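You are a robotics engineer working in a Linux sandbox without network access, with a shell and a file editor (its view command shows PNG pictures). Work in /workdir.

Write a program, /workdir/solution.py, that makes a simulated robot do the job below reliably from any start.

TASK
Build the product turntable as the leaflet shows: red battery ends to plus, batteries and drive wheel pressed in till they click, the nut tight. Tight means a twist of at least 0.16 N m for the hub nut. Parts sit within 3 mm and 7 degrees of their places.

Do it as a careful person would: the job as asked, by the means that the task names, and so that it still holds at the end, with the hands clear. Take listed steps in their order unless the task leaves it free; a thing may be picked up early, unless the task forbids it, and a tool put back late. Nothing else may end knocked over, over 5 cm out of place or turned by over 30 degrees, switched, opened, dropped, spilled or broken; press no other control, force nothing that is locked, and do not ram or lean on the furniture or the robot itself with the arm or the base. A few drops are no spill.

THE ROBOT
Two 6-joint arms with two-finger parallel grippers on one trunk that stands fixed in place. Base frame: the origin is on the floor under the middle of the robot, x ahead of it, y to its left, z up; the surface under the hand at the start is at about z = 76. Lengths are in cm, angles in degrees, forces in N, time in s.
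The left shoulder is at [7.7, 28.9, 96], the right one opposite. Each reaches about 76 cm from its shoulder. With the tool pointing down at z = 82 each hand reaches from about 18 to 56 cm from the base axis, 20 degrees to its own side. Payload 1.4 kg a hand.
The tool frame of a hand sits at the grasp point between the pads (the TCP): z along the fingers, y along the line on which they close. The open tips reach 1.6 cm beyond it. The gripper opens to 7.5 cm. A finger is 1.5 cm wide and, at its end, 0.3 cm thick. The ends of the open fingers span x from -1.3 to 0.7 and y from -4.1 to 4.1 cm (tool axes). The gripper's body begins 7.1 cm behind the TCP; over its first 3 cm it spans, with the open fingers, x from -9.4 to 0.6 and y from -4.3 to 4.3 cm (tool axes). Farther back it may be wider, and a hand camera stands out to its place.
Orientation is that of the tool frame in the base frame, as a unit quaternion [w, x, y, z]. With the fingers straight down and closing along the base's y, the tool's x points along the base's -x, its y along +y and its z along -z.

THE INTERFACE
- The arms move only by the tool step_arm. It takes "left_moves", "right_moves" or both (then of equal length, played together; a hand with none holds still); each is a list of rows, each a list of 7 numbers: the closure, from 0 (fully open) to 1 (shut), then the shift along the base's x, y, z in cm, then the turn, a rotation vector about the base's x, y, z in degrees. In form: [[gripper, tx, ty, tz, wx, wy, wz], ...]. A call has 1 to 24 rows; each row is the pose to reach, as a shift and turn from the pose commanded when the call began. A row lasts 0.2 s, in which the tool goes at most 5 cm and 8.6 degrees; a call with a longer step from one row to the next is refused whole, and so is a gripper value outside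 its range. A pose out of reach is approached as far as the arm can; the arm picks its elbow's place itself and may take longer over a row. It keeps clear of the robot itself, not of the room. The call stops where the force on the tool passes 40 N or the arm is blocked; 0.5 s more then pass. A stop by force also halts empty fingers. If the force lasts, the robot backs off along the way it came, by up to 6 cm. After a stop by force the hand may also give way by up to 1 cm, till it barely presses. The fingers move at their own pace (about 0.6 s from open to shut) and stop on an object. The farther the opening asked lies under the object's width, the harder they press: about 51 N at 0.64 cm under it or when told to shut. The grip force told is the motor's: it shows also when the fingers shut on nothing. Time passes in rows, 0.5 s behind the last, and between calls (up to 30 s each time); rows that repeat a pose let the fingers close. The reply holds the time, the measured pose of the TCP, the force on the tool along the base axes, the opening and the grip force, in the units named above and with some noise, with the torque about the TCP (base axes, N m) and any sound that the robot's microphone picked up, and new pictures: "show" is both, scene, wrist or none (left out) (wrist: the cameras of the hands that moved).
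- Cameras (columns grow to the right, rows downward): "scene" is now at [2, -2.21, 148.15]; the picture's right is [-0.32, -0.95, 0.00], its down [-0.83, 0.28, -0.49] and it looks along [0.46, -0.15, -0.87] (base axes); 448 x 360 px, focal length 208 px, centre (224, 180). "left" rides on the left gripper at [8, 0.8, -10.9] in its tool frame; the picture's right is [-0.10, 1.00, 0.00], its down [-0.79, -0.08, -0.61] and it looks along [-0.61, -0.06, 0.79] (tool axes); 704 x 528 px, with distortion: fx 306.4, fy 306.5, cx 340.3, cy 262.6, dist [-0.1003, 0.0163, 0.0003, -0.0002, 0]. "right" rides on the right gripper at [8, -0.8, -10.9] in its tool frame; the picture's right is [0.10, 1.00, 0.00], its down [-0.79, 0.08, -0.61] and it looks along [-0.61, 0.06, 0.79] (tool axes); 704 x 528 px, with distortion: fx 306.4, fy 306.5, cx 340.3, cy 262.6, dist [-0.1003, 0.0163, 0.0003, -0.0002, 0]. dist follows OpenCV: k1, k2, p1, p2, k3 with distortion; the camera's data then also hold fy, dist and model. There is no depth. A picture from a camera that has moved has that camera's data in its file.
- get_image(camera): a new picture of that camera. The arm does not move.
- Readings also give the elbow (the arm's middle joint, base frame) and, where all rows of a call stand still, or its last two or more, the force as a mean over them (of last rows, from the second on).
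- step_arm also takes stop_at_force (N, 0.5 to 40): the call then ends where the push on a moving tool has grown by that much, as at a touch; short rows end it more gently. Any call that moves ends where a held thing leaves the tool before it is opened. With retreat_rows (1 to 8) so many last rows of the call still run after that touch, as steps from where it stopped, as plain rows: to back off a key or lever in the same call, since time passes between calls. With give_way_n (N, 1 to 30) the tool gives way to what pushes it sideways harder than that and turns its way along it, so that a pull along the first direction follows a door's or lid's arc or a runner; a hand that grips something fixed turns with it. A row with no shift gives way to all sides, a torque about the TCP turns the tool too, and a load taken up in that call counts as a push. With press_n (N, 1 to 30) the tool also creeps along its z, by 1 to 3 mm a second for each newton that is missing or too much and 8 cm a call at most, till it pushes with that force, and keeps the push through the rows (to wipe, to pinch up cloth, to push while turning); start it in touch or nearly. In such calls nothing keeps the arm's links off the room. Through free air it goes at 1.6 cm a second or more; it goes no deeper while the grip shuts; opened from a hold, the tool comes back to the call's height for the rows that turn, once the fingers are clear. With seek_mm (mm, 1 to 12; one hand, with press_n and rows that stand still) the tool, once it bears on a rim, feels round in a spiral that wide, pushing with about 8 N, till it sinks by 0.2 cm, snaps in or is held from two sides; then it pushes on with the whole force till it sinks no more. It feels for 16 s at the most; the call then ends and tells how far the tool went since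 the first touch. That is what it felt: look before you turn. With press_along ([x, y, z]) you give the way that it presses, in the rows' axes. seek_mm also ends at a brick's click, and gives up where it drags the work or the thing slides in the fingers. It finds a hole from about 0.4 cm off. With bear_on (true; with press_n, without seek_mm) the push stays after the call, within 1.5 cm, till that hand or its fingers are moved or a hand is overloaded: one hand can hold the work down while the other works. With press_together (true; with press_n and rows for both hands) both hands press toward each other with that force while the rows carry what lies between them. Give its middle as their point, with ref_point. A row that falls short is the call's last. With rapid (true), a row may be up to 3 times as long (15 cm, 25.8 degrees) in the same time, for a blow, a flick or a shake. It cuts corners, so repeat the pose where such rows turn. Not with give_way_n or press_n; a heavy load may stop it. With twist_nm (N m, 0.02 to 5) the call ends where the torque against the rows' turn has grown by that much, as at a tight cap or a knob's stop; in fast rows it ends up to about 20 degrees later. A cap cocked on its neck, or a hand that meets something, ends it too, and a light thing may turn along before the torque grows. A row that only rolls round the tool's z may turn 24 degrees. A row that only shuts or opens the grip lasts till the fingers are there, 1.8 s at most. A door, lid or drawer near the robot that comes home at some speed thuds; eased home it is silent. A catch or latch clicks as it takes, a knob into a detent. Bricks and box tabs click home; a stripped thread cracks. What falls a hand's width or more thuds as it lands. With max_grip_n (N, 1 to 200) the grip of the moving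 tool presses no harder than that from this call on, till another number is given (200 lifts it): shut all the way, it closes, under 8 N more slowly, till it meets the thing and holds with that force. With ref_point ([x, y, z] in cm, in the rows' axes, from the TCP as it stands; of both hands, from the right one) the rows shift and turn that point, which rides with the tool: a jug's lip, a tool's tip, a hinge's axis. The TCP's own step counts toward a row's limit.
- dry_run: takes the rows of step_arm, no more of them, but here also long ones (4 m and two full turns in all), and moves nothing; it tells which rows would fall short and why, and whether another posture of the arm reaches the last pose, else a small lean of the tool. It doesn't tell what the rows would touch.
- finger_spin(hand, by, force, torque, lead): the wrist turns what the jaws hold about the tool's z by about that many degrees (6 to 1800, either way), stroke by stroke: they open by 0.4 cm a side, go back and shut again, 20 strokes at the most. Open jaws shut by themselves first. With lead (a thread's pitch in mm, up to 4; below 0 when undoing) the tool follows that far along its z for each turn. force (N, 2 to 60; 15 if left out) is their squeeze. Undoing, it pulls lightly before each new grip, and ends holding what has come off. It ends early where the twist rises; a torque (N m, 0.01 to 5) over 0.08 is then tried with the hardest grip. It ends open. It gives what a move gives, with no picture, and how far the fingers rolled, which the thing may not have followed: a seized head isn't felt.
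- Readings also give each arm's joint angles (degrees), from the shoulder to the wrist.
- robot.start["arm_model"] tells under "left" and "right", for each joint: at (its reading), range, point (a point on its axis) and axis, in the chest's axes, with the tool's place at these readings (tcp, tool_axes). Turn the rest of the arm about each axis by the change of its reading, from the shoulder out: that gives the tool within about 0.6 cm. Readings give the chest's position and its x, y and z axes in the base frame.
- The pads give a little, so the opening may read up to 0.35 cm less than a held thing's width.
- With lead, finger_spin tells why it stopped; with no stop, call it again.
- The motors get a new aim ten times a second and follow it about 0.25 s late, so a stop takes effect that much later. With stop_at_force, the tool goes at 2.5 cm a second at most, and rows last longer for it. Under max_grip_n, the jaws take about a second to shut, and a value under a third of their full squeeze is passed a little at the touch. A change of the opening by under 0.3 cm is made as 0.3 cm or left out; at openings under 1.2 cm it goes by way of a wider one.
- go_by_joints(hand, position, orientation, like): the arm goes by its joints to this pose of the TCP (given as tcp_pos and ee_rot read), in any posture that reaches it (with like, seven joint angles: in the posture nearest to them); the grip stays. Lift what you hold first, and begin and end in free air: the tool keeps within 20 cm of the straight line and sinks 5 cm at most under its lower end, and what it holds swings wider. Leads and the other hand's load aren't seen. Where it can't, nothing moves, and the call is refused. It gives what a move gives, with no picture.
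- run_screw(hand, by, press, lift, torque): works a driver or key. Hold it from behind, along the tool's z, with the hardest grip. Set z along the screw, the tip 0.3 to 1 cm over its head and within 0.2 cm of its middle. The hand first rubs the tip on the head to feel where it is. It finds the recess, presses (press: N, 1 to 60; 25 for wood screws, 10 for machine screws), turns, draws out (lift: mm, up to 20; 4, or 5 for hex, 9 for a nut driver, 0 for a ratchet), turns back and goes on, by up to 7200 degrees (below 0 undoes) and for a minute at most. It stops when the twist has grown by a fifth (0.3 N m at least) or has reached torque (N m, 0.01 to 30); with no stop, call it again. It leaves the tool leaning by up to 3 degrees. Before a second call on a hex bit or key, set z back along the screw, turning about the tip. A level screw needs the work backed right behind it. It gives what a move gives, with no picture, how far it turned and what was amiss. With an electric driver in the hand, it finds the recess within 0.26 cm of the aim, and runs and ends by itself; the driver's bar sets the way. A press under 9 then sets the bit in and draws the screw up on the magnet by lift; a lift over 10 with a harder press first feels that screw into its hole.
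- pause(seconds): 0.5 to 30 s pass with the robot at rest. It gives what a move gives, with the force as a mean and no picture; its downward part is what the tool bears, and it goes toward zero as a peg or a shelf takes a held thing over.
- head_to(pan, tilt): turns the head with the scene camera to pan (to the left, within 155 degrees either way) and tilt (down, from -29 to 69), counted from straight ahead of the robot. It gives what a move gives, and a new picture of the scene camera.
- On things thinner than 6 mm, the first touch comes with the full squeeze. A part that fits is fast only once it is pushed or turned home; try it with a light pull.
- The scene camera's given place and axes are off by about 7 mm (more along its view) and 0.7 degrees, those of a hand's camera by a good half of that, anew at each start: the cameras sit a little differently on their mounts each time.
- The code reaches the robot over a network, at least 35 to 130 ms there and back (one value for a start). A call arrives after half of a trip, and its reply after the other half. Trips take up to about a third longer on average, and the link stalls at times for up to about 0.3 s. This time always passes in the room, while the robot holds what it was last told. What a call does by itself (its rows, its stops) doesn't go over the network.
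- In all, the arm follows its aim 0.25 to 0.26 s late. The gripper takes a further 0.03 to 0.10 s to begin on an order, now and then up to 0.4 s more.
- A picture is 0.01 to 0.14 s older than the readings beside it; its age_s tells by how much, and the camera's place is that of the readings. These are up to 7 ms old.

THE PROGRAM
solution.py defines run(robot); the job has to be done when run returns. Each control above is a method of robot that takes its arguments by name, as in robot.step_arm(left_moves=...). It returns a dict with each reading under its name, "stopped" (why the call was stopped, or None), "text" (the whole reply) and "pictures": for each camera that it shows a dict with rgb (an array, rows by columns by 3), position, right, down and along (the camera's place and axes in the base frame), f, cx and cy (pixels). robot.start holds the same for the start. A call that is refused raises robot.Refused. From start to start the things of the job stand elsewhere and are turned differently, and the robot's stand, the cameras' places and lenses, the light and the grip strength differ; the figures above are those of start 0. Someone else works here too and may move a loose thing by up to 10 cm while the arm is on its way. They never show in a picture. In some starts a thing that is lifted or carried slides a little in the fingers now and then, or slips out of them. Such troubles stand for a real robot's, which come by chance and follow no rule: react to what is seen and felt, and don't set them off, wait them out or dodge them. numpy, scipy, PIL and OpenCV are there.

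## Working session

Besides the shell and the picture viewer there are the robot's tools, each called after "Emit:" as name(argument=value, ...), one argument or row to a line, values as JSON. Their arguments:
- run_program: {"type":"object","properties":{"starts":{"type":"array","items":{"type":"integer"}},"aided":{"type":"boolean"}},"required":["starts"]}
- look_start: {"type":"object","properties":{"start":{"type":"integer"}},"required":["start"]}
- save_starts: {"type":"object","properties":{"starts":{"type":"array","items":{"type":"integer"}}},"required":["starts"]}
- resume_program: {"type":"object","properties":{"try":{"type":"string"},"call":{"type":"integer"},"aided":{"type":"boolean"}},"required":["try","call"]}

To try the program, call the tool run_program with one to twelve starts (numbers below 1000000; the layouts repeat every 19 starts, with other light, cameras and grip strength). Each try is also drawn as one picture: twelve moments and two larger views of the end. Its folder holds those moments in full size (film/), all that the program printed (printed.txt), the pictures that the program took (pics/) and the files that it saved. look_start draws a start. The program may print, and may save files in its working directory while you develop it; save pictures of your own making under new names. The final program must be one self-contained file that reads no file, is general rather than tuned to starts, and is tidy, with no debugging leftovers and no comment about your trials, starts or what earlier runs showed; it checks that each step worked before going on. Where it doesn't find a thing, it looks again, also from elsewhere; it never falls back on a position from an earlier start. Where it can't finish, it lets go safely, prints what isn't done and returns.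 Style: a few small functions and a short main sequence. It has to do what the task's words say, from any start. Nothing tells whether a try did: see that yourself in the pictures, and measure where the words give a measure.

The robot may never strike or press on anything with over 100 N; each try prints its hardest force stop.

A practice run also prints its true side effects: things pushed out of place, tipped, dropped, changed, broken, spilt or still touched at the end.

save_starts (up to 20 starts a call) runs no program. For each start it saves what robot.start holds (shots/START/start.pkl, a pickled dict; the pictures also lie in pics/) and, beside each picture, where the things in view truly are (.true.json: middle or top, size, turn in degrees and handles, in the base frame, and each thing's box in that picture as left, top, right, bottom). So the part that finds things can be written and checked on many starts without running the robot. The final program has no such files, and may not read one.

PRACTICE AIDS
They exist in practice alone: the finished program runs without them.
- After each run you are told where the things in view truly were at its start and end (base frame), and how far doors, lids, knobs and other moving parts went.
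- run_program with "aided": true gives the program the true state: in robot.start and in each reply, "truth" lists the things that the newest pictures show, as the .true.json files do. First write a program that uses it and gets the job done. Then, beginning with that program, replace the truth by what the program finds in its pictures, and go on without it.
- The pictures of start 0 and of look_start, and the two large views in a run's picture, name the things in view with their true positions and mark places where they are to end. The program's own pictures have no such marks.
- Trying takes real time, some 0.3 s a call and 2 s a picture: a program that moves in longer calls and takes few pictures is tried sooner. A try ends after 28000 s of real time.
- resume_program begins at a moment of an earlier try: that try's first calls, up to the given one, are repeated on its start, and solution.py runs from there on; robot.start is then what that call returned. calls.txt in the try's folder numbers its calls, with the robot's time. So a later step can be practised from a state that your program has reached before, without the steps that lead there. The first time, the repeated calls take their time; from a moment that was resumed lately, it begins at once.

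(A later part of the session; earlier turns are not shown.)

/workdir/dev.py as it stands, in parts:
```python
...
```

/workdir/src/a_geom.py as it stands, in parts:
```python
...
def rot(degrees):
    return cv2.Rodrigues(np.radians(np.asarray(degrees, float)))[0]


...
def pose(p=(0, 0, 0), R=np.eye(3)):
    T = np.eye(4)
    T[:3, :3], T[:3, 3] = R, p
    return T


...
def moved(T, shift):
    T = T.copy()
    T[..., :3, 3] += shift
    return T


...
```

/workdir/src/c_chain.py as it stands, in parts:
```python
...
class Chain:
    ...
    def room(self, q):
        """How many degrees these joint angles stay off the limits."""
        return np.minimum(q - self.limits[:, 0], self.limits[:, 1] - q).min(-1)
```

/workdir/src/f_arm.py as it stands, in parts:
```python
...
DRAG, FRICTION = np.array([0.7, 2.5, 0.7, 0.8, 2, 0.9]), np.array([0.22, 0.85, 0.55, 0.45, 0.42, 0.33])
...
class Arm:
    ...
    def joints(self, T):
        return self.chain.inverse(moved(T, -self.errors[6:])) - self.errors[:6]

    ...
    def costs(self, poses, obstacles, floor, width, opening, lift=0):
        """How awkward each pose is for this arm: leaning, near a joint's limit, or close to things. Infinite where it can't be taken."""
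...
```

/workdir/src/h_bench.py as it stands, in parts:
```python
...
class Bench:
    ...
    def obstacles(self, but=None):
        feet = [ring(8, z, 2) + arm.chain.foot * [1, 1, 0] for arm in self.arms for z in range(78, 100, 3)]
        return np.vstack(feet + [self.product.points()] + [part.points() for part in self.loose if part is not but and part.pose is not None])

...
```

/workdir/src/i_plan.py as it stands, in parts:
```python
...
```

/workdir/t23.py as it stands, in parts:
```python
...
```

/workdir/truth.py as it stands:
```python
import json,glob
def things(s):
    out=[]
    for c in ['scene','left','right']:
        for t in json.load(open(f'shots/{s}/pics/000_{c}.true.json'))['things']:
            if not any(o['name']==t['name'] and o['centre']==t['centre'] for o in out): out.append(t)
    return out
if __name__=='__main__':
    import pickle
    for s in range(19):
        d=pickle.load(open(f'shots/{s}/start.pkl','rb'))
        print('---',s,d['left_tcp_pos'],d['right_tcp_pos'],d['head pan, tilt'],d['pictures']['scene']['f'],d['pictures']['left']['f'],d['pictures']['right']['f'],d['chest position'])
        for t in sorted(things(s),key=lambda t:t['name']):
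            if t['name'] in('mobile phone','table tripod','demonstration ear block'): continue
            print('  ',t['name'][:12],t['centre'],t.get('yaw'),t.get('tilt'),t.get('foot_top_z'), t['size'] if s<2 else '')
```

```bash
        return norm((T - self.product.pose)[:2, 3]) < 7.5

    def is_known(self, sighting):
        """Whether a sighting falls on a part whose place is known already."""
        known = [(part.pose, part.shape.radius - 1) for part in self.loose if part.pose is not None]
        known += [(self.product.pose @ T, 0) for _, T in self.product.fitted]
        return any(off_ray(sighting, T[:3, 3]) < max(1.4, radius) for T, radius in known)

    def see_base(self, view):
        """Update the base's pose from a view. Returns whether it shows."""
        T, quality = find_base(view, self.product, [self.product.pose], 1.5)
        if quality < 0.5:
            T, quality = search_base(view, self.product, self.product.pose[:3, 3], 16)
        log('base', round(quality, 2), None if T is None else gap(self.product.pose, T))
        if quality >= 0.5:
            self.product.pose = T
        return quality >= 0.5

    def locate_base(self):
        centre = self.product.pose[:3, 3]
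        for look in SURVEY:
            for arm in self.nearest_first(centre):
                if any(self.see_base(view) for view in self.look_around(arm, centre, [look])):
                    return
        raise Trouble("the base wasn't found again")

    def inspect(self, part):
        """Look at a part closely from two sides. Returns whether it is there."""
        kind, target, seen = part.kind, part.pose[:3, 3], []
        level = target[2] - kind.shape.resting_height(part.pose[:3, 2])
        for turn in (-45, 45, 0):
            view = len(seen) < 2 and self.look_at(self.nearest_first(target)[0], target, turn, 17 + 0.8 * kind.shape.radius, self.obstacles(), target[2] + 2)
            if view:
                found = [s for s in sightings(view, kind, target, 5 + kind.shape.radius, level) if off_ray(s, target) < 2.5]
                log('inspect', kind.name, [(s.T[:3, 3], s.T[:3, 2], round(s.quality, 2)) for s in found])
                seen += sorted(found, key=lambda s: off_ray(s, target) / 5 - s.quality)[:1]
        T, quality = fused(seen, kind.shape) if seen else (None, 0)
        log('fused', T is not None and T[:3, 3], T is not None and T[:3, 2], round(quality, 2), tr(kind.name, near=target))
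        if quality > 0.35:
            part.pose = T
        return quality > 0.35

    def locate(self, part):
        """Find a part's exact pose. If it isn't where it was, search around there, then all over the bench, then in the product."""
        if part.pose is not None and self.inspect(part):
            return
        base, top = self.product.pose[:3, 3], LEVEL + (4.9 if self.product.covered() else 1)
        last = base if part.pose is None else np.r_[part.pose[:2, 3], LEVEL]
        for centre, arms, looks, reach, level in ((last, 1, CLOSE_LOOKS, 18, LEVEL), (base, 2, WIDE_SURVEY, 48, LEVEL), (base, 2, CLOSE_LOOKS, 9, top)):
            views = [view for arm in self.nearest_first(centre)[:arms] for view in self.look_around(arm, centre, looks)]
            self.find_parts(views, [part], centre, reach, level)
            if part.pose is not None and self.inspect(part):
                return
        part.pose = None
        raise Trouble(f"the {part.kind.name} wasn't found")

    def resting_places(self, part):
        """A few places on the bare board, well apart, that have room for this part."""
        (points, room), places = self.board, []
        room = np.minimum(room, cKDTree(self.obstacles(part)[:, :2]).query(points[:, :2])[0] - 1)
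        score = np.where(room > norm(part.shape.profile, axis=1).max() + 0.7, np.minimum(room, 4.5) - 0.04 * norm(points[:, :2] - [35, 0], axis=1), -np.inf)
        while len(places) < 5 and np.isfinite(score.max(initial=-np.inf)):
            places.append(points[score.argmax()])
            score[norm(points - places[-1], axis=1) < 7] = -np.inf
        return places

    def confirm(self, arm, part, T):
        """See that a part sits at T in the base, looking from elsewhere if need be. From then on it belongs to the product."""
        self.product.fitted.append((part.shape, T))
        for turn in (None, -50, 50):
            target = apply(self.product.pose, T[:3, 3])
            view = arm.look() if turn is None else self.look_at(arm, target, turn, 20, self.obstacles(), FREE_AIR - 2)
            if view and self.see_base(view):
                part.pose = self.product.pose @ T
                seen, quality = refit(view, part.shape, part.pose, 0.4, [0.15, 0.15, 0.15, 2, 2, 2])
                miss = gap(part.pose, seen)
                log('confirm', part.kind.name, round(quality, 2), (inv(self.product.pose) @ seen - T)[:3, 3], miss[3:], rel_truth(part.kind.name))
                if quality > 0.3 and norm(miss[:3]) < 0.55 and norm(miss[3:5]) < 10:
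                    return self.loose.remove(part)
        self.product.fitted.pop()
        raise Trouble(f"the {part.kind.name} doesn't sit right")
E
cat > src/i_plan.py <<'E'


# ---------------------------------------------------------------- choosing arm and grip

ROOM, LEAST_ROOM = 1.2, 0.6  # how much wider than a part the fingers open to take it and to let it go
RELAY = 6  # the cost of setting a part down on the way
Holds = namedtuple("Holds", "costs poses")
Carry = namedtuple("Carry", "arm grip start end to_seat")
RANDOM = np.random.default_rng(0)


def alike(kind, T):
    """The poses in which a part looks as it does at T."""
    up = T[2, :3]
    T = T @ turned(Z * np.degrees(np.arctan2(up[1], up[0])))
    return np.array([T @ turned(X * flip) @ turned(Z * turn) for flip in (0, 180)[:1 + kind.reversible] for turn in range(0, 360, 10)])


def holds(arms, kind, T, obstacles, room, lift=3, shuffle=0):
    """For each arm and grip: the lowest cost of holding a part at T that way, and the part's pose for it. shuffle lets others get a turn."""
    poses, floor = alike(kind, T), T[2, 3] - kind.shape.resting_height(T[:3, 2])
    costs = np.array([arm.costs(poses @ grip.T, obstacles, floor, grip.width, grip.width + room, lift) + grip.cost / 2
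                      for arm in arms for grip in kind.grips])
    costs += shuffle * (RANDOM.random((len(costs), 1)) + np.cos(np.linspace(0, 4 * np.pi, len(poses)) + RANDOM.uniform(0, 7)) / 2)
    return Holds(costs.min(1), poses[costs.argmin(1)])


def easiest_part(bench, kind, shuffle):
    """The part of this kind that is easiest to take; first of all one that has been left in the base."""
    def cost(part):
        if part.pose is None:
            return np.inf
        return min(99, holds(bench.arms, kind, part.pose, bench.obstacles(part), ROOM, 3, shuffle).costs.min()) - 100 * bench.on_base(part.pose)

    return min((part for part in bench.loose if part.kind is kind), key=cost)


def relays(bench, part, fitting):
    """For each way of resting a part on the board: its holds as it is set down, and the cost from there to its seat."""
    kind, obstacles, setting, taking = part.kind, bench.obstacles(part), [], []
    for place in bench.resting_places(part):
        for axis in kind.rests:
            settled = Z if axis[2] > 0.7 else unit(axis * [1, 1, 0])
            let_go, lying = (along(place + Z * kind.shape.resting_height(a), a) for a in (axis, settled))
            setting.append(holds(bench.arms, kind, let_go, obstacles, LEAST_ROOM))
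            taking.append(holds(bench.arms, kind, lying, obstacles, ROOM).costs + RELAY + angle(axis, settled) / 15)
    direct = [(costs + fitting.costs).min() for costs in taking]
    return [(here, min(rest, *((costs + there.costs).min() + more for there, more in zip(setting, direct))))
            for here, costs, rest in zip(setting, taking, direct)]


def plan(bench, part, seat, shuffle):
    """The first carry on the easiest way of a part to its seat, which may lead over resting places."""
    kind, obstacles = part.kind, bench.obstacles(part)
    taking = holds(bench.arms, kind, part.pose, obstacles, ROOM, 3, shuffle)
    fitting = holds(bench.arms, kind, bench.product.pose @ seat.T, obstacles, LEAST_ROOM, seat.hover + 0.5, shuffle)
    ends = [(fitting, 0)]
    if (taking.costs + fitting.costs).min() > RELAY + 2:
        ends += relays(bench, part, fitting)
    costs = np.array([taking.costs + end.costs + rest for end, rest in ends])
    if not np.isfinite(costs.min()):
        raise Trouble(f"no arm can take the {kind.name} to its place")
    to, way = np.unravel_index(costs.argmin(), costs.shape)
    arm, grip = divmod(way, len(kind.grips))
    log('plan', kind.name, 'to', to, bench.arms[arm].side, 'grip', grip, 'take %.1f end %.1f total %.1f direct %.1f' % (taking.costs[way], ends[to][0].costs[way], costs.min(), costs[0].min()), ends[to][0].poses[way][:3, 3], ends[to][0].poses[way][:3, 2])
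    return Carry(bench.arms[arm], kind.grips[grip], taking.poses[way], ends[to][0].poses[way], to == 0)
E
cat > src/j_handle.py <<'E'


# ---------------------------------------------------------------- taking, carrying and fitting a part

def backed(T, distance):
    return T @ pose(-Z * distance)


class Hand:
    """An arm at work on one part. hold is the part's pose in the tool's axes while it is held."""

    def __init__(self, bench, part, carry):
        self.bench, self.part, self.shape, self.name = bench, part, part.shape, part.kind.name
        self.carry, self.arm, self.grip, self.hold = carry, carry.arm, carry.grip, None
        self.standoff = TIP + 0.6 - apply(inv(self.grip.T), self.shape.points)[:, 2].min()
        part.pose = carry.start

    def see_part(self):
        """Find the part anew before the open fingers. Returns the tool's pose for taking it."""
        T, quality = refit(self.arm.look(), self.shape, self.part.pose, 1.0, [0.2, 0.2, 0.2, 1.5, 1.5, 1.5])
        log('see_part', round(quality, 2), (T - self.part.pose)[:3, 3], round(angle(T[:3, 2], self.part.pose[:3, 2]), 1))
        if quality < 0.35:
            raise Trouble(f"the {self.name} isn't where it was")
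        self.part.pose = T
        return T @ self.grip.T

    def take(self):
        arm, grip = self.arm, self.grip
        arm.other.park()
        arm.travel(backed(self.part.pose @ grip.T, self.standoff + 2), grip.width + ROOM)
        arm.settle(backed(self.see_part(), self.standoff), 0.15)
        goal = self.see_part()
        arm.settle(backed(goal, self.standoff - 0.2), 0.12)
        arm.straight(goal)
        for _ in range(3):
            if norm(gap(goal, arm.pose)[:3]) > 0.17:
                arm.glide([goal])
        log('at part', gap(goal, arm.pose), arm.force)
        if norm(gap(goal, arm.pose)[:3]) > 0.6:
            raise Trouble(f"the fingers don't get round the {self.name}")
        middle = (inv(arm.pose) @ self.part.pose)[:3, 3]
        arm.set_opening(0, max_grip_n=self.part.kind.squeeze)
        log('width', arm.width, grip.width)
        self.check_width()
        self.hold = pose(middle * [1, 0, 1], grip.T[:3, :3].T)
        arm.load = apply(self.hold, self.shape.points)
        arm.straight(moved(arm.pose, Z * 4))
        self.see_hold(arm.look())

    def check_width(self):
        if not -0.55 < self.arm.width - self.grip.width < 0.25:
            raise Trouble(f"the {self.name} isn't held as it should be")

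    def see_hold(self, view):
        """Find how the part sits in the fingers, and mask it in the view."""
        self.check_width()
        tool, closing = self.arm.pose, self.hold[1, :3]
        gripper, view.hidden = view.hidden, np.zeros_like(view.hidden)
        slack = np.r_[0.2 - 0.15 * abs(closing), 0.5 + 2 * abs(closing)]
        T, quality = refit(view, self.shape, tool @ self.hold, 0.8, slack)
        if quality < 0.5:
            T, quality = best_of([(T, quality + 0.1), refit(view, self.shape, tool @ self.hold, 1.4, slack, [closing * a for a in (-20, -10, 10, 20)])])
        log('hold', round(quality, 2), gap(self.hold, inv(tool) @ T), (inv(tool) @ T)[:3, 3])
        if quality < 0.3:
            raise Trouble(f"the {self.name} has shifted in the fingers")
        self.hold, self.part.pose, view.hidden = inv(tool) @ T, T, gripper
        view.hide(self.part.points())

    def look_down(self, at_base=True):
        view = self.arm.look()
        self.see_hold(view)
        if at_base and not self.bench.see_base(view):
            raise Trouble("the base isn't where it was")

    def bring(self, T, hover):
        """Bring the part to hover cm over the pose T in the base, as the hand's camera sees both. The platter hides the base
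        from there, so with it the base is seen from the side first."""
        arm, product, wide = self.arm, self.bench.product, self.shape is PLATTER
        over = product.pose @ moved(T, Z * hover) @ inv(self.hold)
        lookouts = [moved(over, Z * arm.lift_needed(over)) @ pose(np.array([-2, y, 0]) * wide) for y in (14, -14)]
        arm.travel(max(lookouts, key=lambda lookout: arm.chain.room(arm.joints(lookout))))
        self.look_down()
        arm.travel(product.pose @ moved(T, Z * (hover + 0.6)) @ inv(self.hold))
        for attempt in range(6):
            arm.settle(product.pose @ moved(T, Z * hover) @ inv(self.hold), 0.07)
            self.look_down(at_base=not wide)
            miss = (inv(product.pose) @ self.part.pose - moved(T, Z * hover))[:3]
            log('miss', miss[:, 3], np.degrees(miss[:, 2]))
            if norm(miss[:2, 3]) < 0.12 + 0.03 * attempt and abs(miss[2, 3]) < 0.35 and norm(miss[:, 2]) < 0.04 + 0.01 * attempt:
                return
        raise Trouble(f"the {self.name} doesn't come to rest over its place")

    def feel_in(self, T, seat, radius):
        """Lower the part to the pose T in the base; where it is held up, try all round. Returns whether it went in."""
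        arm, base = self.arm, self.bench.product.pose
        goal, up = base @ T @ inv(self.hold), base[:3, 2]
        left = arm.sink(goal, up, seat.hover)
        log('sunk', round(left, 2), arm.force, (arm.pose - goal)[:3, 3], arm.heard, rel_truth(self.name))
        for turn in (0, 180, 60, 240, 120, 300):
            if left > seat.entered:
                aside = moved(goal, radius * heading(turn))
                arm.glide([moved(arm.pose, up * 0.5)] + [moved(aside, up * (left + 0.5))] * 2)
                left = arm.sink(aside, up, left + 0.4)
                log('peck', round(left, 2), arm.force, (arm.pose - goal)[:3, 3], arm.heard)
        return -0.6 < left <= seat.entered and (not seat.clicks or arm.press_till_click(up))

    def fit(self, seat):
        T = inv(self.bench.product.pose) @ self.carry.end
        self.take()
        for radius in (0.18, 0.28, 0.38):
            self.bring(T, seat.hover)
            self.arm.heard = ""
            if self.feel_in(T, seat, radius):
                self.part.pose = self.bench.product.pose @ T
                self.let_go()
                return self.bench.confirm(self.arm, self.part, T)
            self.arm.relax()
        raise Trouble(f"the {self.name} doesn't go into its place")

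    def set_down(self, T):
        """Lower the part onto the board, where it is to have about the pose T."""
        goal = T @ inv(self.hold)
        self.arm.travel(moved(goal, Z * 2))
        self.check_width()
        left = self.arm.sink(goal, Z, 2, lowest=-2.2)
        log('set down', round(left, 2), self.arm.force)
        self.part.pose = self.arm.pose @ self.hold

    def relay(self):
        self.take()
        self.set_down(self.carry.end)
        self.let_go()

    def let_go(self):
        arm, self.hold = self.arm, None
        arm.relax()
        arm.set_opening(max(arm.width, self.grip.width + LEAST_ROOM))
        arm.load = NOTHING
        arm.straight(backed(arm.pose, self.standoff + 1))

    def give_up(self):
        """Get the hand free. What it still holds goes back to where it was taken from."""
        with suppress(Trouble):
            if self.hold is not None and self.arm.width > 0.5:
                self.set_down(self.carry.start)
        with suppress(Trouble):
            self.let_go()
E
cat > src/k_nut.py <<'E'


# ---------------------------------------------------------------- tightening the nut

NUT_LOOSE, NUT_HOME, NUT_PITCH = 8.0, 7.28, 0.125
TURNING_GRIPS = grips(UPRIGHT, 2.95, 0.25, (0, 8, 16, 24, 32))
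TURNING_OPENING, TIGHT = 5.5, 0.18


def longest_stroke(bench):
    """The arm and the tool's poses in the nut's axes, 10 degrees apart and clockwise, for the best stroke round the hub."""
    strokes, hub, obstacles = [], bench.product.pose @ pose(Z * NUT_LOOSE), bench.obstacles()
    obstacles = obstacles[norm(obstacles - hub[:3, 3], axis=1) > 1.8]
    for arm in bench.arms:
        for grip in TURNING_GRIPS:
            circle = np.array([turned(Z * -turn) @ grip.T for turn in range(0, 360, 10)])
            costs = arm.costs(hub @ circle, obstacles, LEVEL, grip.width, TURNING_OPENING, 2)
            for first in range(36):
                run = np.roll(costs, -first)[:19]
                run = run[:np.cumprod(run < 4).sum()]
                if len(run) > 3:
                    strokes.append((len(run) / (1 + run.mean()), arm, np.roll(circle, -first, 0)[:len(run)]))
    if not strokes:
        raise Trouble("no arm can turn the hub nut")
    return max(strokes, key=lambda stroke: stroke[0])[1:]


def twist(arm, hub):
    """The torque that the hand feels about the hub's axis."""
    return (arm.moment + np.cross((arm.pose - hub)[:3, 3] / 100, arm.force)) @ hub[:3, 2]


def tighten(bench):
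    """Turn the nut stroke by stroke until it twists back twice running by TIGHT more than it did while it ran free."""
    arm, stroke = longest_stroke(bench)
    product, free, turns, firm = bench.product, [[] for _ in stroke], 0, 0
    log('stroke', arm.side, len(stroke), round(angle(stroke[0][:3, 2], -Z)))
    arm.other.park()
    arm.travel(product.pose @ pose(Z * (NUT_LOOSE + 3.5)) @ stroke[0], TURNING_OPENING)
    while turns < 9:
        if not bench.see_base(arm.look()):
            raise Trouble("the base isn't where it was")
        hub = product.pose @ pose(Z * max(NUT_HOME, NUT_LOOSE - turns * NUT_PITCH))
        arm.straight(hub @ stroke[0])
        arm.settle(hub @ stroke[0], 0.15)
        arm.set_opening(0, max_grip_n=38)
        if not 2.4 < arm.width < 3.2:
            raise Trouble("the hub nut isn't between the fingers")
        for step in range(1, len(stroke)):
            arm.glide([moved(hub, -Z * (0.45 if turns < 1.5 else 0.1)) @ stroke[step]], pace=2)
            free[step].append(twist(arm, hub))
            firm = firm + 1 if free[step][-1] - np.median(free[step]) > TIGHT else 0
            turns, tight = turns + 10 / 360, firm >= (2 if turns > 4 else 4)
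            if tight:
                break
        log('turns %.2f' % turns, arm.width, np.array([f[-1] for f in free[1:step + 1]]), tr('hub nut', 'turntable base'))
        arm.relax()
        arm.set_opening(TURNING_OPENING)
        if tight:
            return arm.straight(backed(arm.pose, 3))
        arm.glide([moved(hub, Z) @ T for T in stroke[::-1]], pace=3, learn=0.3)
    raise Trouble("the hub nut doesn't get tight")
E
cat > src/z_main.py <<'E'


# ---------------------------------------------------------------- the job

def fit_next(bench, seat):
    """Get a part into a seat. After a mishap, free the hand, look where things are and try another way."""
    mishaps = 0
    for _ in range(10):
        part, hand = easiest_part(bench, seat.kind, mishaps), None
        try:
            bench.locate(part)
            hand = Hand(bench, part, plan(bench, part, seat, mishaps))
            if hand.carry.to_seat:
                return hand.fit(seat)
            hand.relay()
        except Trouble as trouble:
            print(f"Trying again: {trouble}.")
            mishaps += 1
            if hand:
                hand.give_up()
            bench.locate_base()
    raise Trouble(f"the {seat.kind.name} could not be fitted")


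def withdraw(arm):
    """Open the fingers a little and take the hand away."""
    with suppress(Trouble):
        if arm.closure == 1:
            arm.relax()
            arm.set_opening(arm.width + ROOM)
        arm.park()


def run(robot):
    bench, to_do = Bench(robot), list(SEATS)
    try:
        bench.set_up()
        while to_do:
            fit_next(bench, to_do[0])
            if to_do[0].kind is NUTS:
                tighten(bench)
            to_do.pop(0)
        print("The turntable is built.")
    except Trouble as trouble:
        print(f"Stopped: {trouble}. Not done: {', '.join(seat.kind.name for seat in to_do)}.")
    for arm in bench.arms:
        withdraw(arm)
E
python - <<'E'
s=open('/workdir/src/a_geom.py').read()
s=s.replace("from collections import namedtuple\n","from collections import namedtuple\nfrom contextlib import suppress\n").replace("from scipy.spatial.transform","from scipy.spatial import cKDTree\nfrom scipy.spatial.transform")
open('/workdir/src/a_geom.py','w').write(s)
s=open('/workdir/dev.py').read()
s=s[:s.index('def save_state')]+'''def save_state(b,tag):
    arms=[{k:v for k,v in a.__dict__.items() if k not in('robot','other')} for a in b.arms]
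    names={id(k.shape):i for i,k in enumerate(PARTS)}
    for a in arms: a['chain']=a['chain'].__dict__
    if not REPLAY: pickle.dump(dict(arms=arms,board=b.board,base=b.product.pose,fitted=[(names[id(s)],T) for s,T in b.product.fitted],loose=[(names[id(p.shape)],p.pose) for p in b.loose]),open(f'state_{tag}.pkl','wb'))
    log('STATE',tag,'call',b.robot.n,'cpu %.0f'%time.process_time(),'wall %.0f'%(time.time()-T0))
T0=time.time()
def load_state(robot,path):
    d=pickle.load(open(path,'rb')); b=Bench.__new__(Bench); b.robot=robot; b.product=Product(); b.board=d.get('board')
    b.arms=[Arm.__new__(Arm) for _ in range(2)]
    for a,o,s in zip(b.arms,b.arms[::-1],d['arms']):
        c=Chain.__new__(Chain); c.__dict__.update(s['chain']); a.__dict__.update(s); a.chain=c; a.robot=robot; a.other=o
    b.product.pose=d['base']; b.product.fitted=[(PARTS[i].shape,T) for i,T in d['fitted']]; b.loose=[]
    for i,T in d['loose']: b.loose.append(Part(PARTS[i])); b.loose[-1].pose=T
    return b
def rel_truth(name):
    if 'turntable base' not in TRUTH: return ''
    B=TRUTH['turntable base'][0]; R=rot(Z*B['yaw'])
    return [(R.T@(np.array(t['centre'])-B['centre'])+Z*3.9,t.get('tilt')) for t in TRUTH.get(name,[]) if norm(np.array(t['centre'])[:2]-B['centre'][:2])<9]
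def tr(*names,near=None): return [(t['centre'],t['yaw'],t['tilt']) for n in names for t in TRUTH.get(n,[]) if near is None or norm(t['centre']-near)<4]
def print(*a): builtins.print(*a); log('PRINT',*a)
_fit_next,_tighten,_run=fit_next,tighten,run
def fit_next(bench,seat):
    save_state(bench,len(bench.product.fitted)); return _fit_next(bench,seat)
def tighten(bench):
    save_state(bench,'nut'); return _tighten(bench)
def run(robot):
    try: _run(Spy(robot))
    except Exception:
        import traceback; log(traceback.format_exc()); raise
'''
open('/workdir/dev.py','w').write(s)
E
echo > ex.py; ./mk.sh
cat > t23.py <<'E'
# planner on all layouts with truth poses
from dv import *
from truth import things
import time
S=source(); Z=S.Z
class R: pass
def layout(s):
    r=R(); r.start=pickle.load(open(f'shots/{s}/start.pkl','rb')); b=S.Bench(r); T=things(s)
    B=[t for t in T if t['name']=='turntable base'][0]; b.product.pose=S.pose([*B['centre'][:2],76.8],S.rot(Z*B['yaw']))
    loose=[]
    for p in b.loose:
        c=[t for t in T if t['name']==p.kind.name and not t.get('used')]
        if not c: continue
        t=c[0]; t['used']=1; n=p.kind.name; tilt=t['tilt']; h=S.heading(t['yaw'])
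        ax={'battery':h,'roller':Z if tilt==90 and t['centre'][2] in(77.7,76.9,77.0,78.4) else h,'motor':h if tilt==90 else Z}.get(n,Z)
        p.pose=S.along(np.array(t['centre'])-(ax*.6 if n=='motor' else 0),ax); loose.append(p)
    b.loose=loose
    W=[t for t in T if t['name']=='birch work board'][0]; Rb=[t for t in T if t['name']=='ribbed parts board']
    g=np.stack(np.meshgrid(np.arange(-24,24,.8),np.arange(-24,24,.8)),-1).reshape(-1,2)+B['centre'][:2]; P=np.c_[g,np.full(len(g),76.8)]
    l=(P-W['centre'])@S.rot(Z*W['yaw']); room=np.minimum(28-abs(l[:,0]),14.5-abs(l[:,1]))
    for q in Rb:
        l=(P-q['centre'])@S.rot(Z*q['yaw']); room=np.minimum(room,np.maximum(abs(l[:,0])-q['size'][0]/2,abs(l[:,1])-q['size'][1]/2))
    room=np.minimum(room,S.cKDTree(b.obstacles()[:,:2]).query(g)[0]-.5)
    b.board=P[room>1.5],room[room>1.5]
    return b
if __name__=='__main__':
  S.log=lambda *a: msgs.append(a)
  for s in map(int,sys.argv[1:]):
    b=layout(s); out=[]; t0=time.time()
    for seat in S.SEATS:
        if not any(p.kind is seat.kind for p in b.loose): continue
        for k in range(4):
            part=S.easiest_part(b,seat.kind,0); msgs=[]
            try: c=S.plan(b,part,seat,0)
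            except S.Trouble as e: out.append(seat.kind.name[:3]+':FAIL'); b.loose.remove(part); break
            m=msgs[-1]; w=m[7].split(); out.append(f"{seat.kind.name[:3]}{'' if c.to_seat else '>'}:{m[4][0]}{m[6]}({w[1]}+{w[3]})")
            if c.to_seat: b.loose.remove(part); b.product.fitted.append((part.shape,S.inv(b.product.pose)@c.end)); break
            a=c.end[:3,2]; a=Z if a[2]>.7 else S.unit(a*[1,1,0]); part.pose=S.along([*c.end[:2,3],76.8+part.shape.resting_height(a)],a)
        if seat.kind is S.NUTS:
            arm,st=S.longest_stroke(b); out.append(f'turn:{arm.side[0]}{len(st)*10-10}@{S.angle(st[0][:3,2],-Z):.0f}')
    print(s,' '.join(out),'%.0fs'%(time.time()-t0),flush=True)
E
python t23.py 0 1 2 3 4 5 6 7 8 9 > v/p1.txt 2>&1 & python t23.py 10 11 12 13 14 15 16 17 18 > v/p2.txt 2>&1; wait; cat v/p1.txt v/p2.txt
```

```text
0 bat:r12(0.1+3.1) bat:r8(0.3+3.4) mot:r5(2.0+1.7) dri:r5(0.1+0.1) rol:r0(0.1+5.4) rol:l0(0.0+5.4) rol:r0(0.0+5.4) pla:r4(0.0+0.0) hub:l6(0.3+1.0) turn:r180@0 pli:r2(0.4+0.4) 1s
1 bat:l5(0.7+2.8) bat:r32(0.8+3.8) mot:l4(0.2+1.6) dri:l4(0.1+0.1) rol:l0(0.0+5.4) rol:r0(0.0+5.4) rol>:r1(1.9+2.8) rol:r0(0.0+5.4) pla:r4(0.0+0.0) hub:r4(0.1+0.1) turn:r180@0 pli:r4(0.0+0.0) 5s
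2 bat>:l6(0.1+0.1) bat:r5(0.7+2.8) bat:l21(1.0+3.3) mot:r4(0.2+1.5) dri:l5(0.1+0.1) rol>:l0(0.0+0.4) rol:r0(0.0+5.4) rol:l0(0.0+5.4) rol:l0(0.0+5.4) pla:r4(0.0+0.0) hub:r4(0.1+0.1) turn:r180@0 pli:r5(0.2+0.1) 11s
3 bat:r5(0.7+2.8) bat:r2(3.3+3.0) mot>:l14(1.4+1.4) mot:r4(0.2+1.5) dri:l6(0.3+1.0) rol:r0(0.4+5.4) rol>:r1(1.9+2.8) rol:r0(0.0+5.4) rol:r0(1.1+5.4) pla:r4(0.0+0.0) hub:l0(1.2+1.2) turn:r180@0 pli:r6(0.6+0.4) 11s
4 bat>:l3(0.5+2.0) bat:l12(2.2+4.1) mot>:r14(1.4+1.4) mot:r4(0.2+1.5) dri:l1(0.7+0.7) rol:r0(1.8+11.2) rol:l0(0.0+5.4) rol>:l7(3.0+1.9) rol:r0(0.0+5.4) pla:r1(0.6+0.6) hub:l1(0.7+0.7) turn:l120@24 pli:FAIL 16s
5 bat:r12(0.1+3.1) bat:l27(0.1+3.5) mot:r4(0.2+1.5) dri:r3(0.1+0.1) rol:r0(0.0+5.4) rol>:r1(1.9+2.8) rol:r0(0.0+5.4) rol>:r1(1.9+2.8) rol:r0(0.0+5.4) pla:r4(0.0+0.0) hub:l5(0.1+0.4) turn:r180@0 pli:r4(0.0+0.0) 10s
Traceback (most recent call last):
  File "/workdir/t23.py", line 29, in <module>
    b=layout(s); out=[]; t0=time.time()
  File "/workdir/t23.py", line 18, in layout
    W=[t for t in T if t['name']=='birch work board'][0]; Rb=[t for t in T if t['name']=='ribbed parts board']
      ~~~~~~~~~~~~~~~~~~~~~~~~~~~~~~~~~~~~~~~~~~~~~~~^^^
IndexError: list index out of range
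10 bat:l17(1.0+9.4) bat:FAIL mot>:l24(0.0+0.1) mot>:r14(1.4+1.4) mot:r4(0.2+1.8) dri:l1(0.7+0.7) rol:l8(1.9+14.2) rol>:l7(3.0+2.1) rol:l0(0.4+5.4) pla:r0(1.1+1.1) hub:l6(0.3+0.4) turn:l110@24 pli:r0(1.8+1.8) 25s
11 bat>:l9(0.0+0.0) bat:r5(0.7+2.8) bat>:l9(0.0+0.0) bat:l27(0.1+3.5) mot>:r14(1.4+1.4) mot:r4(0.2+1.5) dri:l4(0.1+0.1) rol:l0(0.0+5.4) rol:l0(0.0+5.4) rol:l0(0.0+5.4) pla:r4(0.0+0.0) hub:l4(0.1+0.1) turn:l180@0 pli:l5(0.1+0.1) 22s
12 bat:l21(1.0+3.3) bat:r12(0.9+3.6) mot:r4(0.2+1.5) dri:l5(0.1+0.2) rol:r0(0.0+5.4) rol:l0(0.0+5.4) rol>:r1(1.9+2.8) rol:r0(0.0+5.4) pla:r4(0.0+0.0) hub:l4(0.1+0.1) turn:r180@0 pli:r4(0.0+0.0) 6s
13 bat:l21(1.0+3.3) bat:l27(7.4+3.5) mot>:l24(0.0+0.1) mot>:r14(1.4+1.4) mot:r4(0.2+1.5) dri:l6(0.3+0.6) rol:r0(1.0+6.6) rol:l0(0.0+5.4) rol:l0(0.0+5.4) pla:r5(0.1+0.1) hub:l5(0.1+0.1) turn:r180@8 pli:r0(2.1+1.8) 15s
14 bat:r12(0.1+3.1) bat:r2(1.3+3.0) mot:r4(0.2+1.5) dri:r6(0.5+0.3) rol:r0(0.0+5.4) rol:l0(0.0+5.4) rol>:r7(1.9+1.9) rol:r0(0.0+5.4) pla:r4(0.0+0.0) hub:r1(0.7+0.7) turn:r180@0 pli:r2(0.4+0.4) 5s
15 bat:r12(0.1+3.1) bat:r2(1.2+3.0) mot:r4(0.2+1.5) dri:r3(0.1+0.1) rol:r0(0.0+5.4) rol:l0(0.0+5.4) rol>:r1(1.9+2.8) rol:r0(0.0+5.4) pla:r4(0.0+0.0) hub:l5(0.1+0.3) turn:r180@0 pli:r4(0.0+0.0) 5s
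16 bat:r8(2.9+3.4) bat>:l15(0.5+0.5) bat:l27(0.1+3.5) mot:l4(0.2+1.6) dri:l4(0.1+0.1) rol:l0(0.0+5.4) rol:l0(0.0+5.4) rol>:l1(1.9+2.8) rol:r0(0.0+5.4) pla:r4(0.0+0.0) hub:l4(0.1+0.1) turn:l180@0 pli:r4(0.0+0.0) 11s
17 bat:r12(3.6+9.3) bat:l21(1.0+3.3) mot:r0(1.4+3.0) dri>:l1(0.7+0.7) dri:r4(0.1+0.1) rol:r0(1.0+7.5) rol:l0(0.0+7.5) rol>:l9(1.1+1.1) rol:r0(0.0+5.4) pla:r5(0.1+0.1) hub:r5(0.1+0.1) turn:r160@16 pli:r0(1.8+1.8) 11s
18 bat:r30(2.1+5.2) bat:r8(0.3+3.4) mot:r4(0.2+1.5) dri:r2(0.3+0.3) rol>:r1(1.9+2.8) rol:r0(0.0+5.4) rol:r0(1.2+5.4) rol>:r1(1.9+2.8) rol:r0(0.0+5.4) pla:r4(0.0+0.0) hub:l1(0.7+0.7) turn:r180@0 pli:r4(0.0+0.0) 8s
```

```bash
cd /workdir; cat > t24.py <<'E'
from t23 import *
b=layout(4); arm=b.arms[0]; print(arm.chain.foot,arm.chain.limits.T)
for d in (46,50,54,58,62,64,66,68,70,72):
    row=[]
    for lean in range(0,75,5):
        T=S.pose(arm.chain.foot*[1,1,0]+[d,0,79.5],S.rot(S.Y*-lean)@S.DOWN)
        row.append(min(arm.chain.room(arm.joints(T)),arm.chain.room(arm.joints(S.moved(T,Z*3)))))
    print(d,np.round(row).astype(int))
for s,k in((4,S.PLINTHS),(10,S.BATTERIES)):
    b=layout(s)
    for p in b.loose:
        if p.kind is k: print(s,p.pose[:3,3],S.holds(b.arms,k,p.pose,b.obstacles(p),1.2).costs.min())
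    for seat in S.SEATS:
        if seat.kind is k: print('seat',S.holds(b.arms,k,b.product.pose@seat.T,b.obstacles(),.6,seat.hover+.5).costs.min())
E
python t24.py; python - <<'E'
import sys; sys.path.insert(0,'/workdir')
import os; os.chdir('/workdir')
from truth import *
for s in (4,10,17,8):
    print(s,[(t['name'],t['centre'],t['size'],t['yaw'],t['tilt']) for t in things(s) if t['name'] in('turntable leaflet','plinth','battery','birch work board')])
E
```

```text
[ 6.   30.01 91.92] [[-148.    -88.     27.77  -88.      2.   -118.  ]
 [ 173.    118.    175.     88.    178.    118.  ]]
46 [16 27 37 46 55 64 71 64 59 53 48 44 40 29 18]
50 [-14  -4  20  33  44  53  61  69  70  64  59  55  46  35  25]
54 [-14 -14 -14   1  22  35  46  54  62  69  71  62  52  42  32]
58 [-14 -14 -14 -14 -14   6  25  37  46  55  62  68  58  49  39]
62 [-14 -14 -14 -14 -14 -14 -14   9  26  37  46  53  59  56  46]
64 [-14 -14 -14 -14 -14 -14 -14 -14  10  26  36  45  51  57  50]
66 [-14 -14 -14 -14 -14 -14 -14 -14 -14   9  25  35  43  48  53]
68 [-14 -14 -14 -14 -14 -14 -14 -14 -14 -14   8  23  32  39  44]
70 [-14 -14 -14 -14 -14 -14 -14 -14 -14 -14 -14   4  19  28  34]
72 [-14 -14 -14 -14 -14 -14 -14 -14 -14 -14 -14 -14  -4  14  22]
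4 [68.4 -1.9 78.7] inf
seat 0.44444444445843767
10 [38.5  2.2 77.3] 0.01000000001187618
10 [66.6  4.  77.5] inf
seat 9.387391277665055
seat 2.9529986676985924
4 [('plinth', [68.4, -1.9, 78.7], [5.4, 5.4, 4.3], -75.0, 13), ('battery', [57.3, 22.1, 77.5], [5.0, 1.4, 1.4], -160.0, 0), ('birch work board', [52.5, -0.8, 76.4], [56.0, 29.0, 0.8], -91.0, 0)]
10 [('plinth', [66.7, -9.6, 78.9], [5.4, 5.4, 4.3], -8.0, 0), ('battery', [38.5, 2.2, 77.3], [5.0, 1.4, 1.4], 19.0, 15), ('battery', [66.6, 4.0, 77.5], [5.0, 1.4, 1.4], 31.0, 0), ('birch work board', [54.0, 0.7, 76.4], [56.0, 29.0, 0.8], -86.0, 0)]
17 [('plinth', [66.0, -12.4, 78.9], [5.4, 5.4, 4.3], -47.0, 0), ('battery', [36.9, 6.5, 77.2], [5.0, 1.4, 1.4], -173.0, 14), ('battery', [57.7, 19.8, 77.3], [5.0, 1.4, 1.4], -73.0, 15), ('birch work board', [52.5, -9.0, 76.4], [56.0, 29.0, 0.8], -90.0, 0)]
8 [('plinth', [31.1, -12.5, 78.6], [5.4, 5.4, 4.3], 98.0, 12), ('battery', [62.4, -5.8, 77.4], [5.0, 1.4, 1.4], -168.0, 17), ('battery', [53.2, 0.1, 77.5], [5.0, 1.4, 1.4], 16.0, 0)]
```

Emit:
run_program(
  starts=[0,1],
  aided=true,
)

```text
start 0: the program ran to its end; ended at 1293 s after 679 calls; force stops 0; side effects: none; picture: runs/028_start0/film.png
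truly, at the start (base frame, cm): turntable base middle [41.5, -11.7, 80.7], turned -91.0 degrees; roller middle [29.9, 8.8, 77.8], turned -118.0 degrees; roller middle [36.4, 0.4, 78.4], turned -101.0 degrees; roller middle [43.0, 1.8, 78.5], turned 127.0 degrees; motor middle [44.8, 13.9, 78.4], turned -25.0 degrees; platter middle [37.9, -41.4, 78.2], turned 21.0 degrees; plinth middle [54.5, -5.6, 78.9], turned 80.0 degrees; battery middle [55.4, -23.7, 77.5], turned 148.0 degrees; battery middle [55.0, -13.6, 77.5], turned 97.0 degrees; drive wheel middle [40.2, 10.5, 77.3], turned 69.0 degrees; hub nut middle [51.3, 13.8, 77.5], turned -80.0 degrees; ribbed parts board middle [42.6, 3.3, 77.2], turned -91.0 degrees; birch work board middle [43.4, -14.0, 76.4], turned -91.0 degrees; table tripod middle [60.1, -67.8, 94.2], turned -90.0 degrees; mobile phone middle [55.3, -75.5, 108.4], turned -112.0 degrees; demonstration ear block middle [56.5, 38.4, 78.1], turned -90.0 degrees
truly, at the end (base frame, cm): turntable base middle [41.3, -11.6, 80.7], turned -90.0 degrees; roller middle [29.9, 8.8, 77.8], turned -118.0 degrees; roller middle [36.4, 0.4, 78.4], turned -101.0 degrees; roller middle [43.0, 1.8, 78.5], turned 127.0 degrees; motor middle [41.3, -17.6, 79.2], turned -67.0 degrees; platter middle [37.9, -41.4, 78.2], turned 21.0 degrees; plinth middle [54.5, -5.6, 78.9], turned 80.0 degrees; battery middle [44.0, -10.4, 78.8], turned -91.0 degrees; battery middle [38.6, -10.4, 78.8], turned -90.0 degrees; drive wheel middle [40.2, 10.5, 77.3], turned 69.0 degrees; hub nut middle [51.3, 13.8, 77.5], turned -80.0 degrees; demonstration ear block middle [56.5, 38.4, 78.1], turned -90.0 degrees; table tripod middle [60.1, -67.8, 94.2], turned -90.0 degrees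; birch work board middle [43.4, -14.0, 76.4], turned -91.0 degrees; mobile phone middle [55.3, -75.5, 108.4], turned -112.0 degrees
truly, parts that move: camera swivel arm turns from -90 (shut) to 90 (open) degrees: -0 at the start, -0 to -0 on the way, -0 at the end; right mouse button slides from 0 (shut) to 1 (open) mm: -0 at the start, -0 to -0 on the way, -0 at the end; mouse wheel turns from 0 (shut) to 360 (open) degrees: -0 at the start, -0 to -0 on the way, -0 at the end; left mouse button slides from 0 (shut) to 1 (open) mm: -0 at the start, -0 to -0 on the way, -0 at the end; ear plug case lid turns from 0 (shut) to 170 (open) degrees: 26 at the start, 26 to 26 on the way, 26 at the end
Trying again: the right arm was stopped: stopped in row 1 (right hand): the held thing left the tool; the commanded pose is now the measured one.
Trying again: the motor wasn't found.
Trying again: the motor wasn't found.
Trying again: the motor wasn't found.
Trying again: the motor wasn't found.
Trying again: the motor wasn't found.
Trying again: the motor wasn't found.
Trying again: the motor wasn't found.
Trying again: the motor wasn't found.
Trying again: the motor wasn't found.
Stopped: the motor could not be fitted. Not done: motor, drive wheel, roller, roller, roller, platter, hub nut, plinth.

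start 1: the program ran to its end; ended at 54 s after 29 calls; force stops 0; side effects: none; picture: runs/028_start1/film.png
truly, at the start (base frame, cm): turntable base middle [30.7, -9.4, 80.7], turned 77.0 degrees; roller middle [54.2, -14.7, 76.9], turned -163.0 degrees; roller middle [35.2, 12.4, 77.8], turned 112.0 degrees; roller middle [36.7, 6.1, 78.4], turned 87.0 degrees; motor middle [47.7, 15.0, 78.4], turned 77.0 degrees; platter middle [34.3, -30.7, 78.2], turned -179.0 degrees; plinth middle [51.4, -21.6, 78.9], turned 88.0 degrees; battery middle [34.0, 18.8, 77.3], turned 107.0 degrees; battery middle [41.7, 5.0, 78.3], turned -70.0 degrees; drive wheel middle [39.9, 15.1, 77.3], turned 142.0 degrees; hub nut middle [47.6, -2.0, 77.5], turned 108.0 degrees; ribbed parts board middle [36.2, 7.1, 77.2], turned -90.0 degrees; birch work board middle [37.2, -10.2, 76.4], turned -90.0 degrees
truly, at the end (base frame, cm): turntable base middle [30.7, -9.4, 80.7], turned 77.0 degrees; roller middle [35.2, 12.4, 77.8], turned 112.0 degrees; roller middle [36.7, 6.1, 78.4], turned 87.0 degrees; motor middle [47.7, 15.0, 78.4], turned 77.0 degrees; platter middle [34.3, -30.7, 78.2], turned -179.0 degrees; plinth middle [51.4, -21.6, 78.9], turned 88.0 degrees; battery middle [34.0, 18.8, 77.3], turned 107.0 degrees; battery middle [41.7, 5.0, 78.3], turned -70.0 degrees; drive wheel middle [39.9, 15.1, 77.3], turned 142.0 degrees; hub nut middle [47.6, -2.0, 77.5], turned 108.0 degrees; demonstration ear block middle [51.5, 43.4, 78.1], turned -90.0 degrees; table tripod middle [55.1, -62.8, 94.2], turned -90.0 degrees; mobile phone middle [50.3, -70.5, 108.4], turned -112.0 degrees; camera swivel arm middle [55.6, -63.5, 114.3], turned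 to -0.0 degrees (shut -90.0, open 90.0); camera head middle [55.3, -64.6, 114.6], turned to -0.0 degrees (shut -45.0, open 45.0); birch work board middle [37.2, -10.2, 76.4], turned -90.0 degrees
truly, parts that move: camera swivel arm turns from -90 (shut) to 90 (open) degrees: -0 at the start, -0 to -0 on the way, -0 at the end; camera head turns from -45 (shut) to 45 (open) degrees: -0 at the start, -0 to -0 on the way, -0 at the end
Looking again: the right arm was stopped: out of reach.
Looking again: the right arm was stopped: out of reach.
Looking again: the right arm was stopped: out of reach.
Stopped: the base wasn't found. Not done: battery, battery, motor, drive wheel, roller, roller, roller, platter, hub nut, plinth.
```

```bash
cd /workdir
cut -c1-220 runs/028_start0/log.txt | head -90; echo; cut -c1-420 runs/028_start1/log.txt | head
```

```text
[14] calibrated right [ 0.   -0.82  0.1  -1.78  0.86  1.16  0.    0.    0.04] [0.09 0.15 0.15 0.19 0.12]
[27] calibrated left [-1.87  0.7  -0.13  3.24 -0.09 -1.39  0.06  0.04  0.15] [0.08 0.13 0.1  0.18 0.33 0.13]
[27] found platter 2.22 [ 38.95 -40.71  78.11] [-0. -0.  1.]
[27] found plinth 4.0 [54.76 -4.29 78.82] [-0.02  0.01  1.  ]
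[27] found drive wheel 3.91 [39.83 11.42 77.32] [ 0.01 -0.    1.  ]
[27] found battery 3.74 [ 56.03 -22.46  77.36] [-0.87  0.5   0.02]
[27] found battery 3.69 [ 55.47 -12.35  77.4 ] [-0.19  0.98  0.06]
[27] found roller 3.98 [36.34  1.28 78.15] [0.16 0.99 0.01]
[27] found roller 3.94 [42.98  2.88 78.3 ] [-0.55  0.83  0.06]
[27] found roller 3.78 [29.53  9.44 77.7 ] [ 0.45  0.89 -0.  ]
[27] found motor 2.62 [44.3  14.79 78.19] [-0.01 -0.01  1.  ]
[27] found hub nut 3.54 [50.91 15.16 77.44] [-0.01 -0.02  1.  ]
[27] STATE 0 call 27 cpu 34 wall 65
[30] inspect battery [(array([ 56.16, -22.55,  77.58]), array([-0.86,  0.51,  0.03]), 0.94)]
[32] inspect battery [(array([ 56.35, -22.18,  77.56]), array([-0.87,  0.49,  0.01]), 0.93)]
[32] fused [ 56.18 -22.4   77.76] [-0.87  0.5   0.02] 0.92 [([55.4, -23.7, 77.5], 148.0, 0)]
[32] plan battery to 0 right grip 5 take 0.6 end 2.8 total 3.4 direct 3.4 [44.44 -9.57 78.57] [ 0.02 -1.    0.  ]
[34] see_part 0.96 [-0.13 -0.06 -0.07] 0.6
[37] see_part 0.96 [ 0.02 -0.11  0.08] 0.3
[39] at part [ 0.05 -0.14  0.08  0.41  0.2   0.05] [-5.  -1.3  1. ]
[40] width 1.28 1.4
[42] hold 0.74 [-0.14 -0.02 -0.07  0.46 -0.57  0.  ] [-0.24 -0.02  1.82]
[44] hold 0.73 [-0.    0.    0.01  0.04 -0.06  0.  ] [-0.22 -0.02  1.81]
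[44] base 0.89 [-0.4  -0.2   0.3   0.09  0.71  0.12]
[49] hold 0.75 [-0.03  0.   -0.04 -0.13 -0.06  0.  ] [-0.25 -0.01  1.85]
[49] base 0.8 [ 0.1   0.14  0.   -0.12  0.09 -0.48]
[49] miss [-0.15 -0.19  0.01] [-0.    0.09  0.12]
[55] hold 0.74 [-0.01 -0.   -0.   -0.05 -0.05 -0.  ] [-0.25 -0.01  1.86]
[55] base 0.78 [-0.02  0.01 -0.05  0.07  0.02  0.2 ]
[55] miss [-0.04 -0.05 -0.06] [-0.   -0.22 -0.14]
[61] sunk 0.49 [ 0.8 -0.8  5.7] [-0.04  0.02  0.49]  [(array([-1.25,  2.68,  2.4 ]), 13)]
[62] press 1.2 [ 1.4 -0.4  6.3] [-0.02  0.01 -0.04] 
[63] >> step_arm None heard: snap
[63] press 1.7 [-0.8 -1.3  7.7] [ 0.05 -0.06 -0.46] snap
[67] base 0.79 [ 0.13  0.02  0.05 -0.   -0.01 -0.06]
[67] confirm battery 0.8 [-0.   -0.01  0.1 ] [-0.04 -0.77 -0.  ] [(array([-1.25,  2.68,  2.  ]), 13)]
[67] STATE 1 call 67 cpu 36 wall 116
[69] inspect battery [(array([ 55.94, -12.75,  77.31]), array([-0.14,  0.99, -0.01]), 0.9)]
[71] inspect battery [(array([ 55.71, -12.05,  77.36]), array([-0.16,  0.99,  0.02]), 0.91)]
[71] fused [ 55.61 -12.41  77.66] [-0.13  0.99 -0.02] 0.83 [([55.0, -13.6, 77.5], 97.0, 0)]
[71] plan battery to 0 right grip 12 take 0.3 end 3.6 total 3.9 direct 3.9 [38.98 -9.48 78.88] [ 0.01 -1.   -0.01]
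[74] see_part 0.9 [-0.06 -0.05 -0.07] 1.2
[77] see_part 0.86 [0.   0.06 0.01] 1.0
[80] at part [-0.11  0.07 -0.1  -0.1  -0.2   0.03] [-6.  -0.9  0.8]
[81] width 1.29 1.4
[83] hold 0.6 [-0.02 -0.05  0.09 -0.17 -0.31  0.34] [ 0.1  -0.05  1.67]
[86] hold 0.58 [0.17 0.02 0.11 0.19 2.33 0.  ] [ 0.24 -0.03  1.52]
[86] base 0.89 [ 0.05 -0.32 -0.11 -0.27 -0.3   0.97]
[90] hold 0.54 [ 0.01 -0.    0.02  0.11  1.36  0.  ] [ 0.26 -0.03  1.51]
[90] base 0.85 [ 0.09  0.13  0.03 -0.13  0.06 -0.42]
[90] miss [-0.08 -0.14 -0.08] [-0.02  0.44  1.47]
[97] hold 0.52 [ 0.05  0.    0.03  0.03  0.29 -0.  ] [ 0.29 -0.03  1.46]
[97] base 0.86 [ 0.   -0.05 -0.06 -0.09 -0.03  0.08]
[97] miss [-0.    0.07  0.11] [-0.   -0.07  0.37]
[103] sunk 0.53 [-0.9 -0.2  6.9] [0.07 0.02 0.53]  [(array([-1.2,  2.7,  2. ]), 13), (array([-1.2, -2.7,  2.4]), 3)]
[104] press 1.2 [-0.2  0.6  6.3] [-0.    0.07 -0.01] 
[105] press 1.7 [-2.1 -1.6  6.7] [ 0.01  0.01 -0.32] 
[106] >> step_arm None heard: snap
[106] press 2.2 [-1.5  0.2 10. ] [ 0.08 -0.01 -0.42] snap
[110] base 0.85 [-0.17 -0.06  0.07  0.11 -0.07  0.28]
[110] confirm battery 0.89 [-0.03  0.01  0.08] [ 0.12 -0.19 -0.03] [(array([-1.2,  2.7,  2. ]), 13), (array([-1.2, -2.7,  2. ]), 3)]
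[110] STATE 2 call 110 cpu 38 wall 167
[113] inspect motor [(array([44.02, 15.18, 78.15]), array([-0.01,  0.03,  1.  ]), 0.72)]
[115] inspect motor [(array([43.95, 15.24, 78.25]), array([-0.03, -0.01,  1.  ]), 0.58)]
[115] fused [44.01 15.21 78.14] [-0.01  0.01  1.  ] 0.67 [([44.8, 13.9, 78.4], -25.0, 0)]
[115] plan motor to 0 right grip 0 take 1.3 end 2.7 total 4.0 direct 4.0 [ 41.58 -16.6   78.6 ] [ 0.01 -0.01  1.  ]
[119] see_part 0.61 [0.4  0.16 0.43] 2.8
[123] see_part 0.62 [ 0.11 -0.06  0.1 ] 0.9
[129] at part [-0.03  0.02  0.   -0.05  0.02  0.  ] [0.  0.1 0. ]
[130] width 2.35 2.5
[132] hold 0.69 [ 0.13 -0.03 -0.02 -0.08 -0.32 -0.  ] [ 0.53 -0.03  2.23]
[134] hold 0.7 [ 0.06  0.01 -0.04  0.12  0.28  0.  ] [ 0.5  -0.02  2.3 ]
[134] base 0.85 [ 0.01  0.51 -0.18  0.71 -0.33 -0.58]
[141] hold 0.76 [-0.08 -0.01  0.05 -0.17 -0.52  0.  ] [ 0.53 -0.03  2.21]
[141] base 0.75 [-0.05 -0.08 -0.02 -0.08  0.05  0.11]
[141] miss [0.1  0.12 0.17] [ 0.15 -0.9  -0.01]
[145] >> step_arm stopped in row 1 (right hand): the held thing left the tool; the commanded pose is now the measured one stopped in row 1 (right hand): the held thing left the tool; the commanded pose is now the measure
[145] PRINT Trying again: the right arm was stopped: stopped in row 1 (right hand): the held thing left the tool; the commanded pose is now the measured one.
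[150] base 0.79 [ 0.16 -0.29  0.01 -0.46 -0.24  0.32]
[152] inspect motor []
[154] inspect motor []
[156] inspect motor []
[156] fused False False 0 [([41.3, -17.6, 79.2], -67.0, 0)]
[162] found motor 0 False False
[191] found motor 0 False False
[205] found motor 1.46 [ 41.59 -16.51  79.2 ] [-0.06  0.02  1.  ]
[208] inspect motor []
[210] inspect motor []
[212] inspect motor []
[212] fused False False 0 [([41.3, -17.6, 79.2], -67.0, 0)]

[10] >> step_arm None right hand out of reach, approached as far as the arm can: row 7 (row 7: the arm would meet the robot's body; short by 2.3 cm and 4.0 degrees)
[10] PRINT Looking again: the right arm was stopped: out of reach.
[19] >> step_arm None right hand out of reach, approached as far as the arm can: row 7 (row 7: the arm would meet the robot's body; short by 2.2 cm and 3.0 degrees)
[19] PRINT Looking again: the right arm was stopped: out of reach.
[28] >> step_arm None right hand out of reach, approached as far as the arm can: row 6 (row 6: the arm would meet the robot's body; short by 0.6 cm and 1.0 degrees)
[28] PRINT Looking again: the right arm was stopped: out of reach.
[28] PRINT Stopped: the base wasn't found. Not done: battery, battery, motor, drive wheel, roller, roller, roller, platter, hub nut, plinth.
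```

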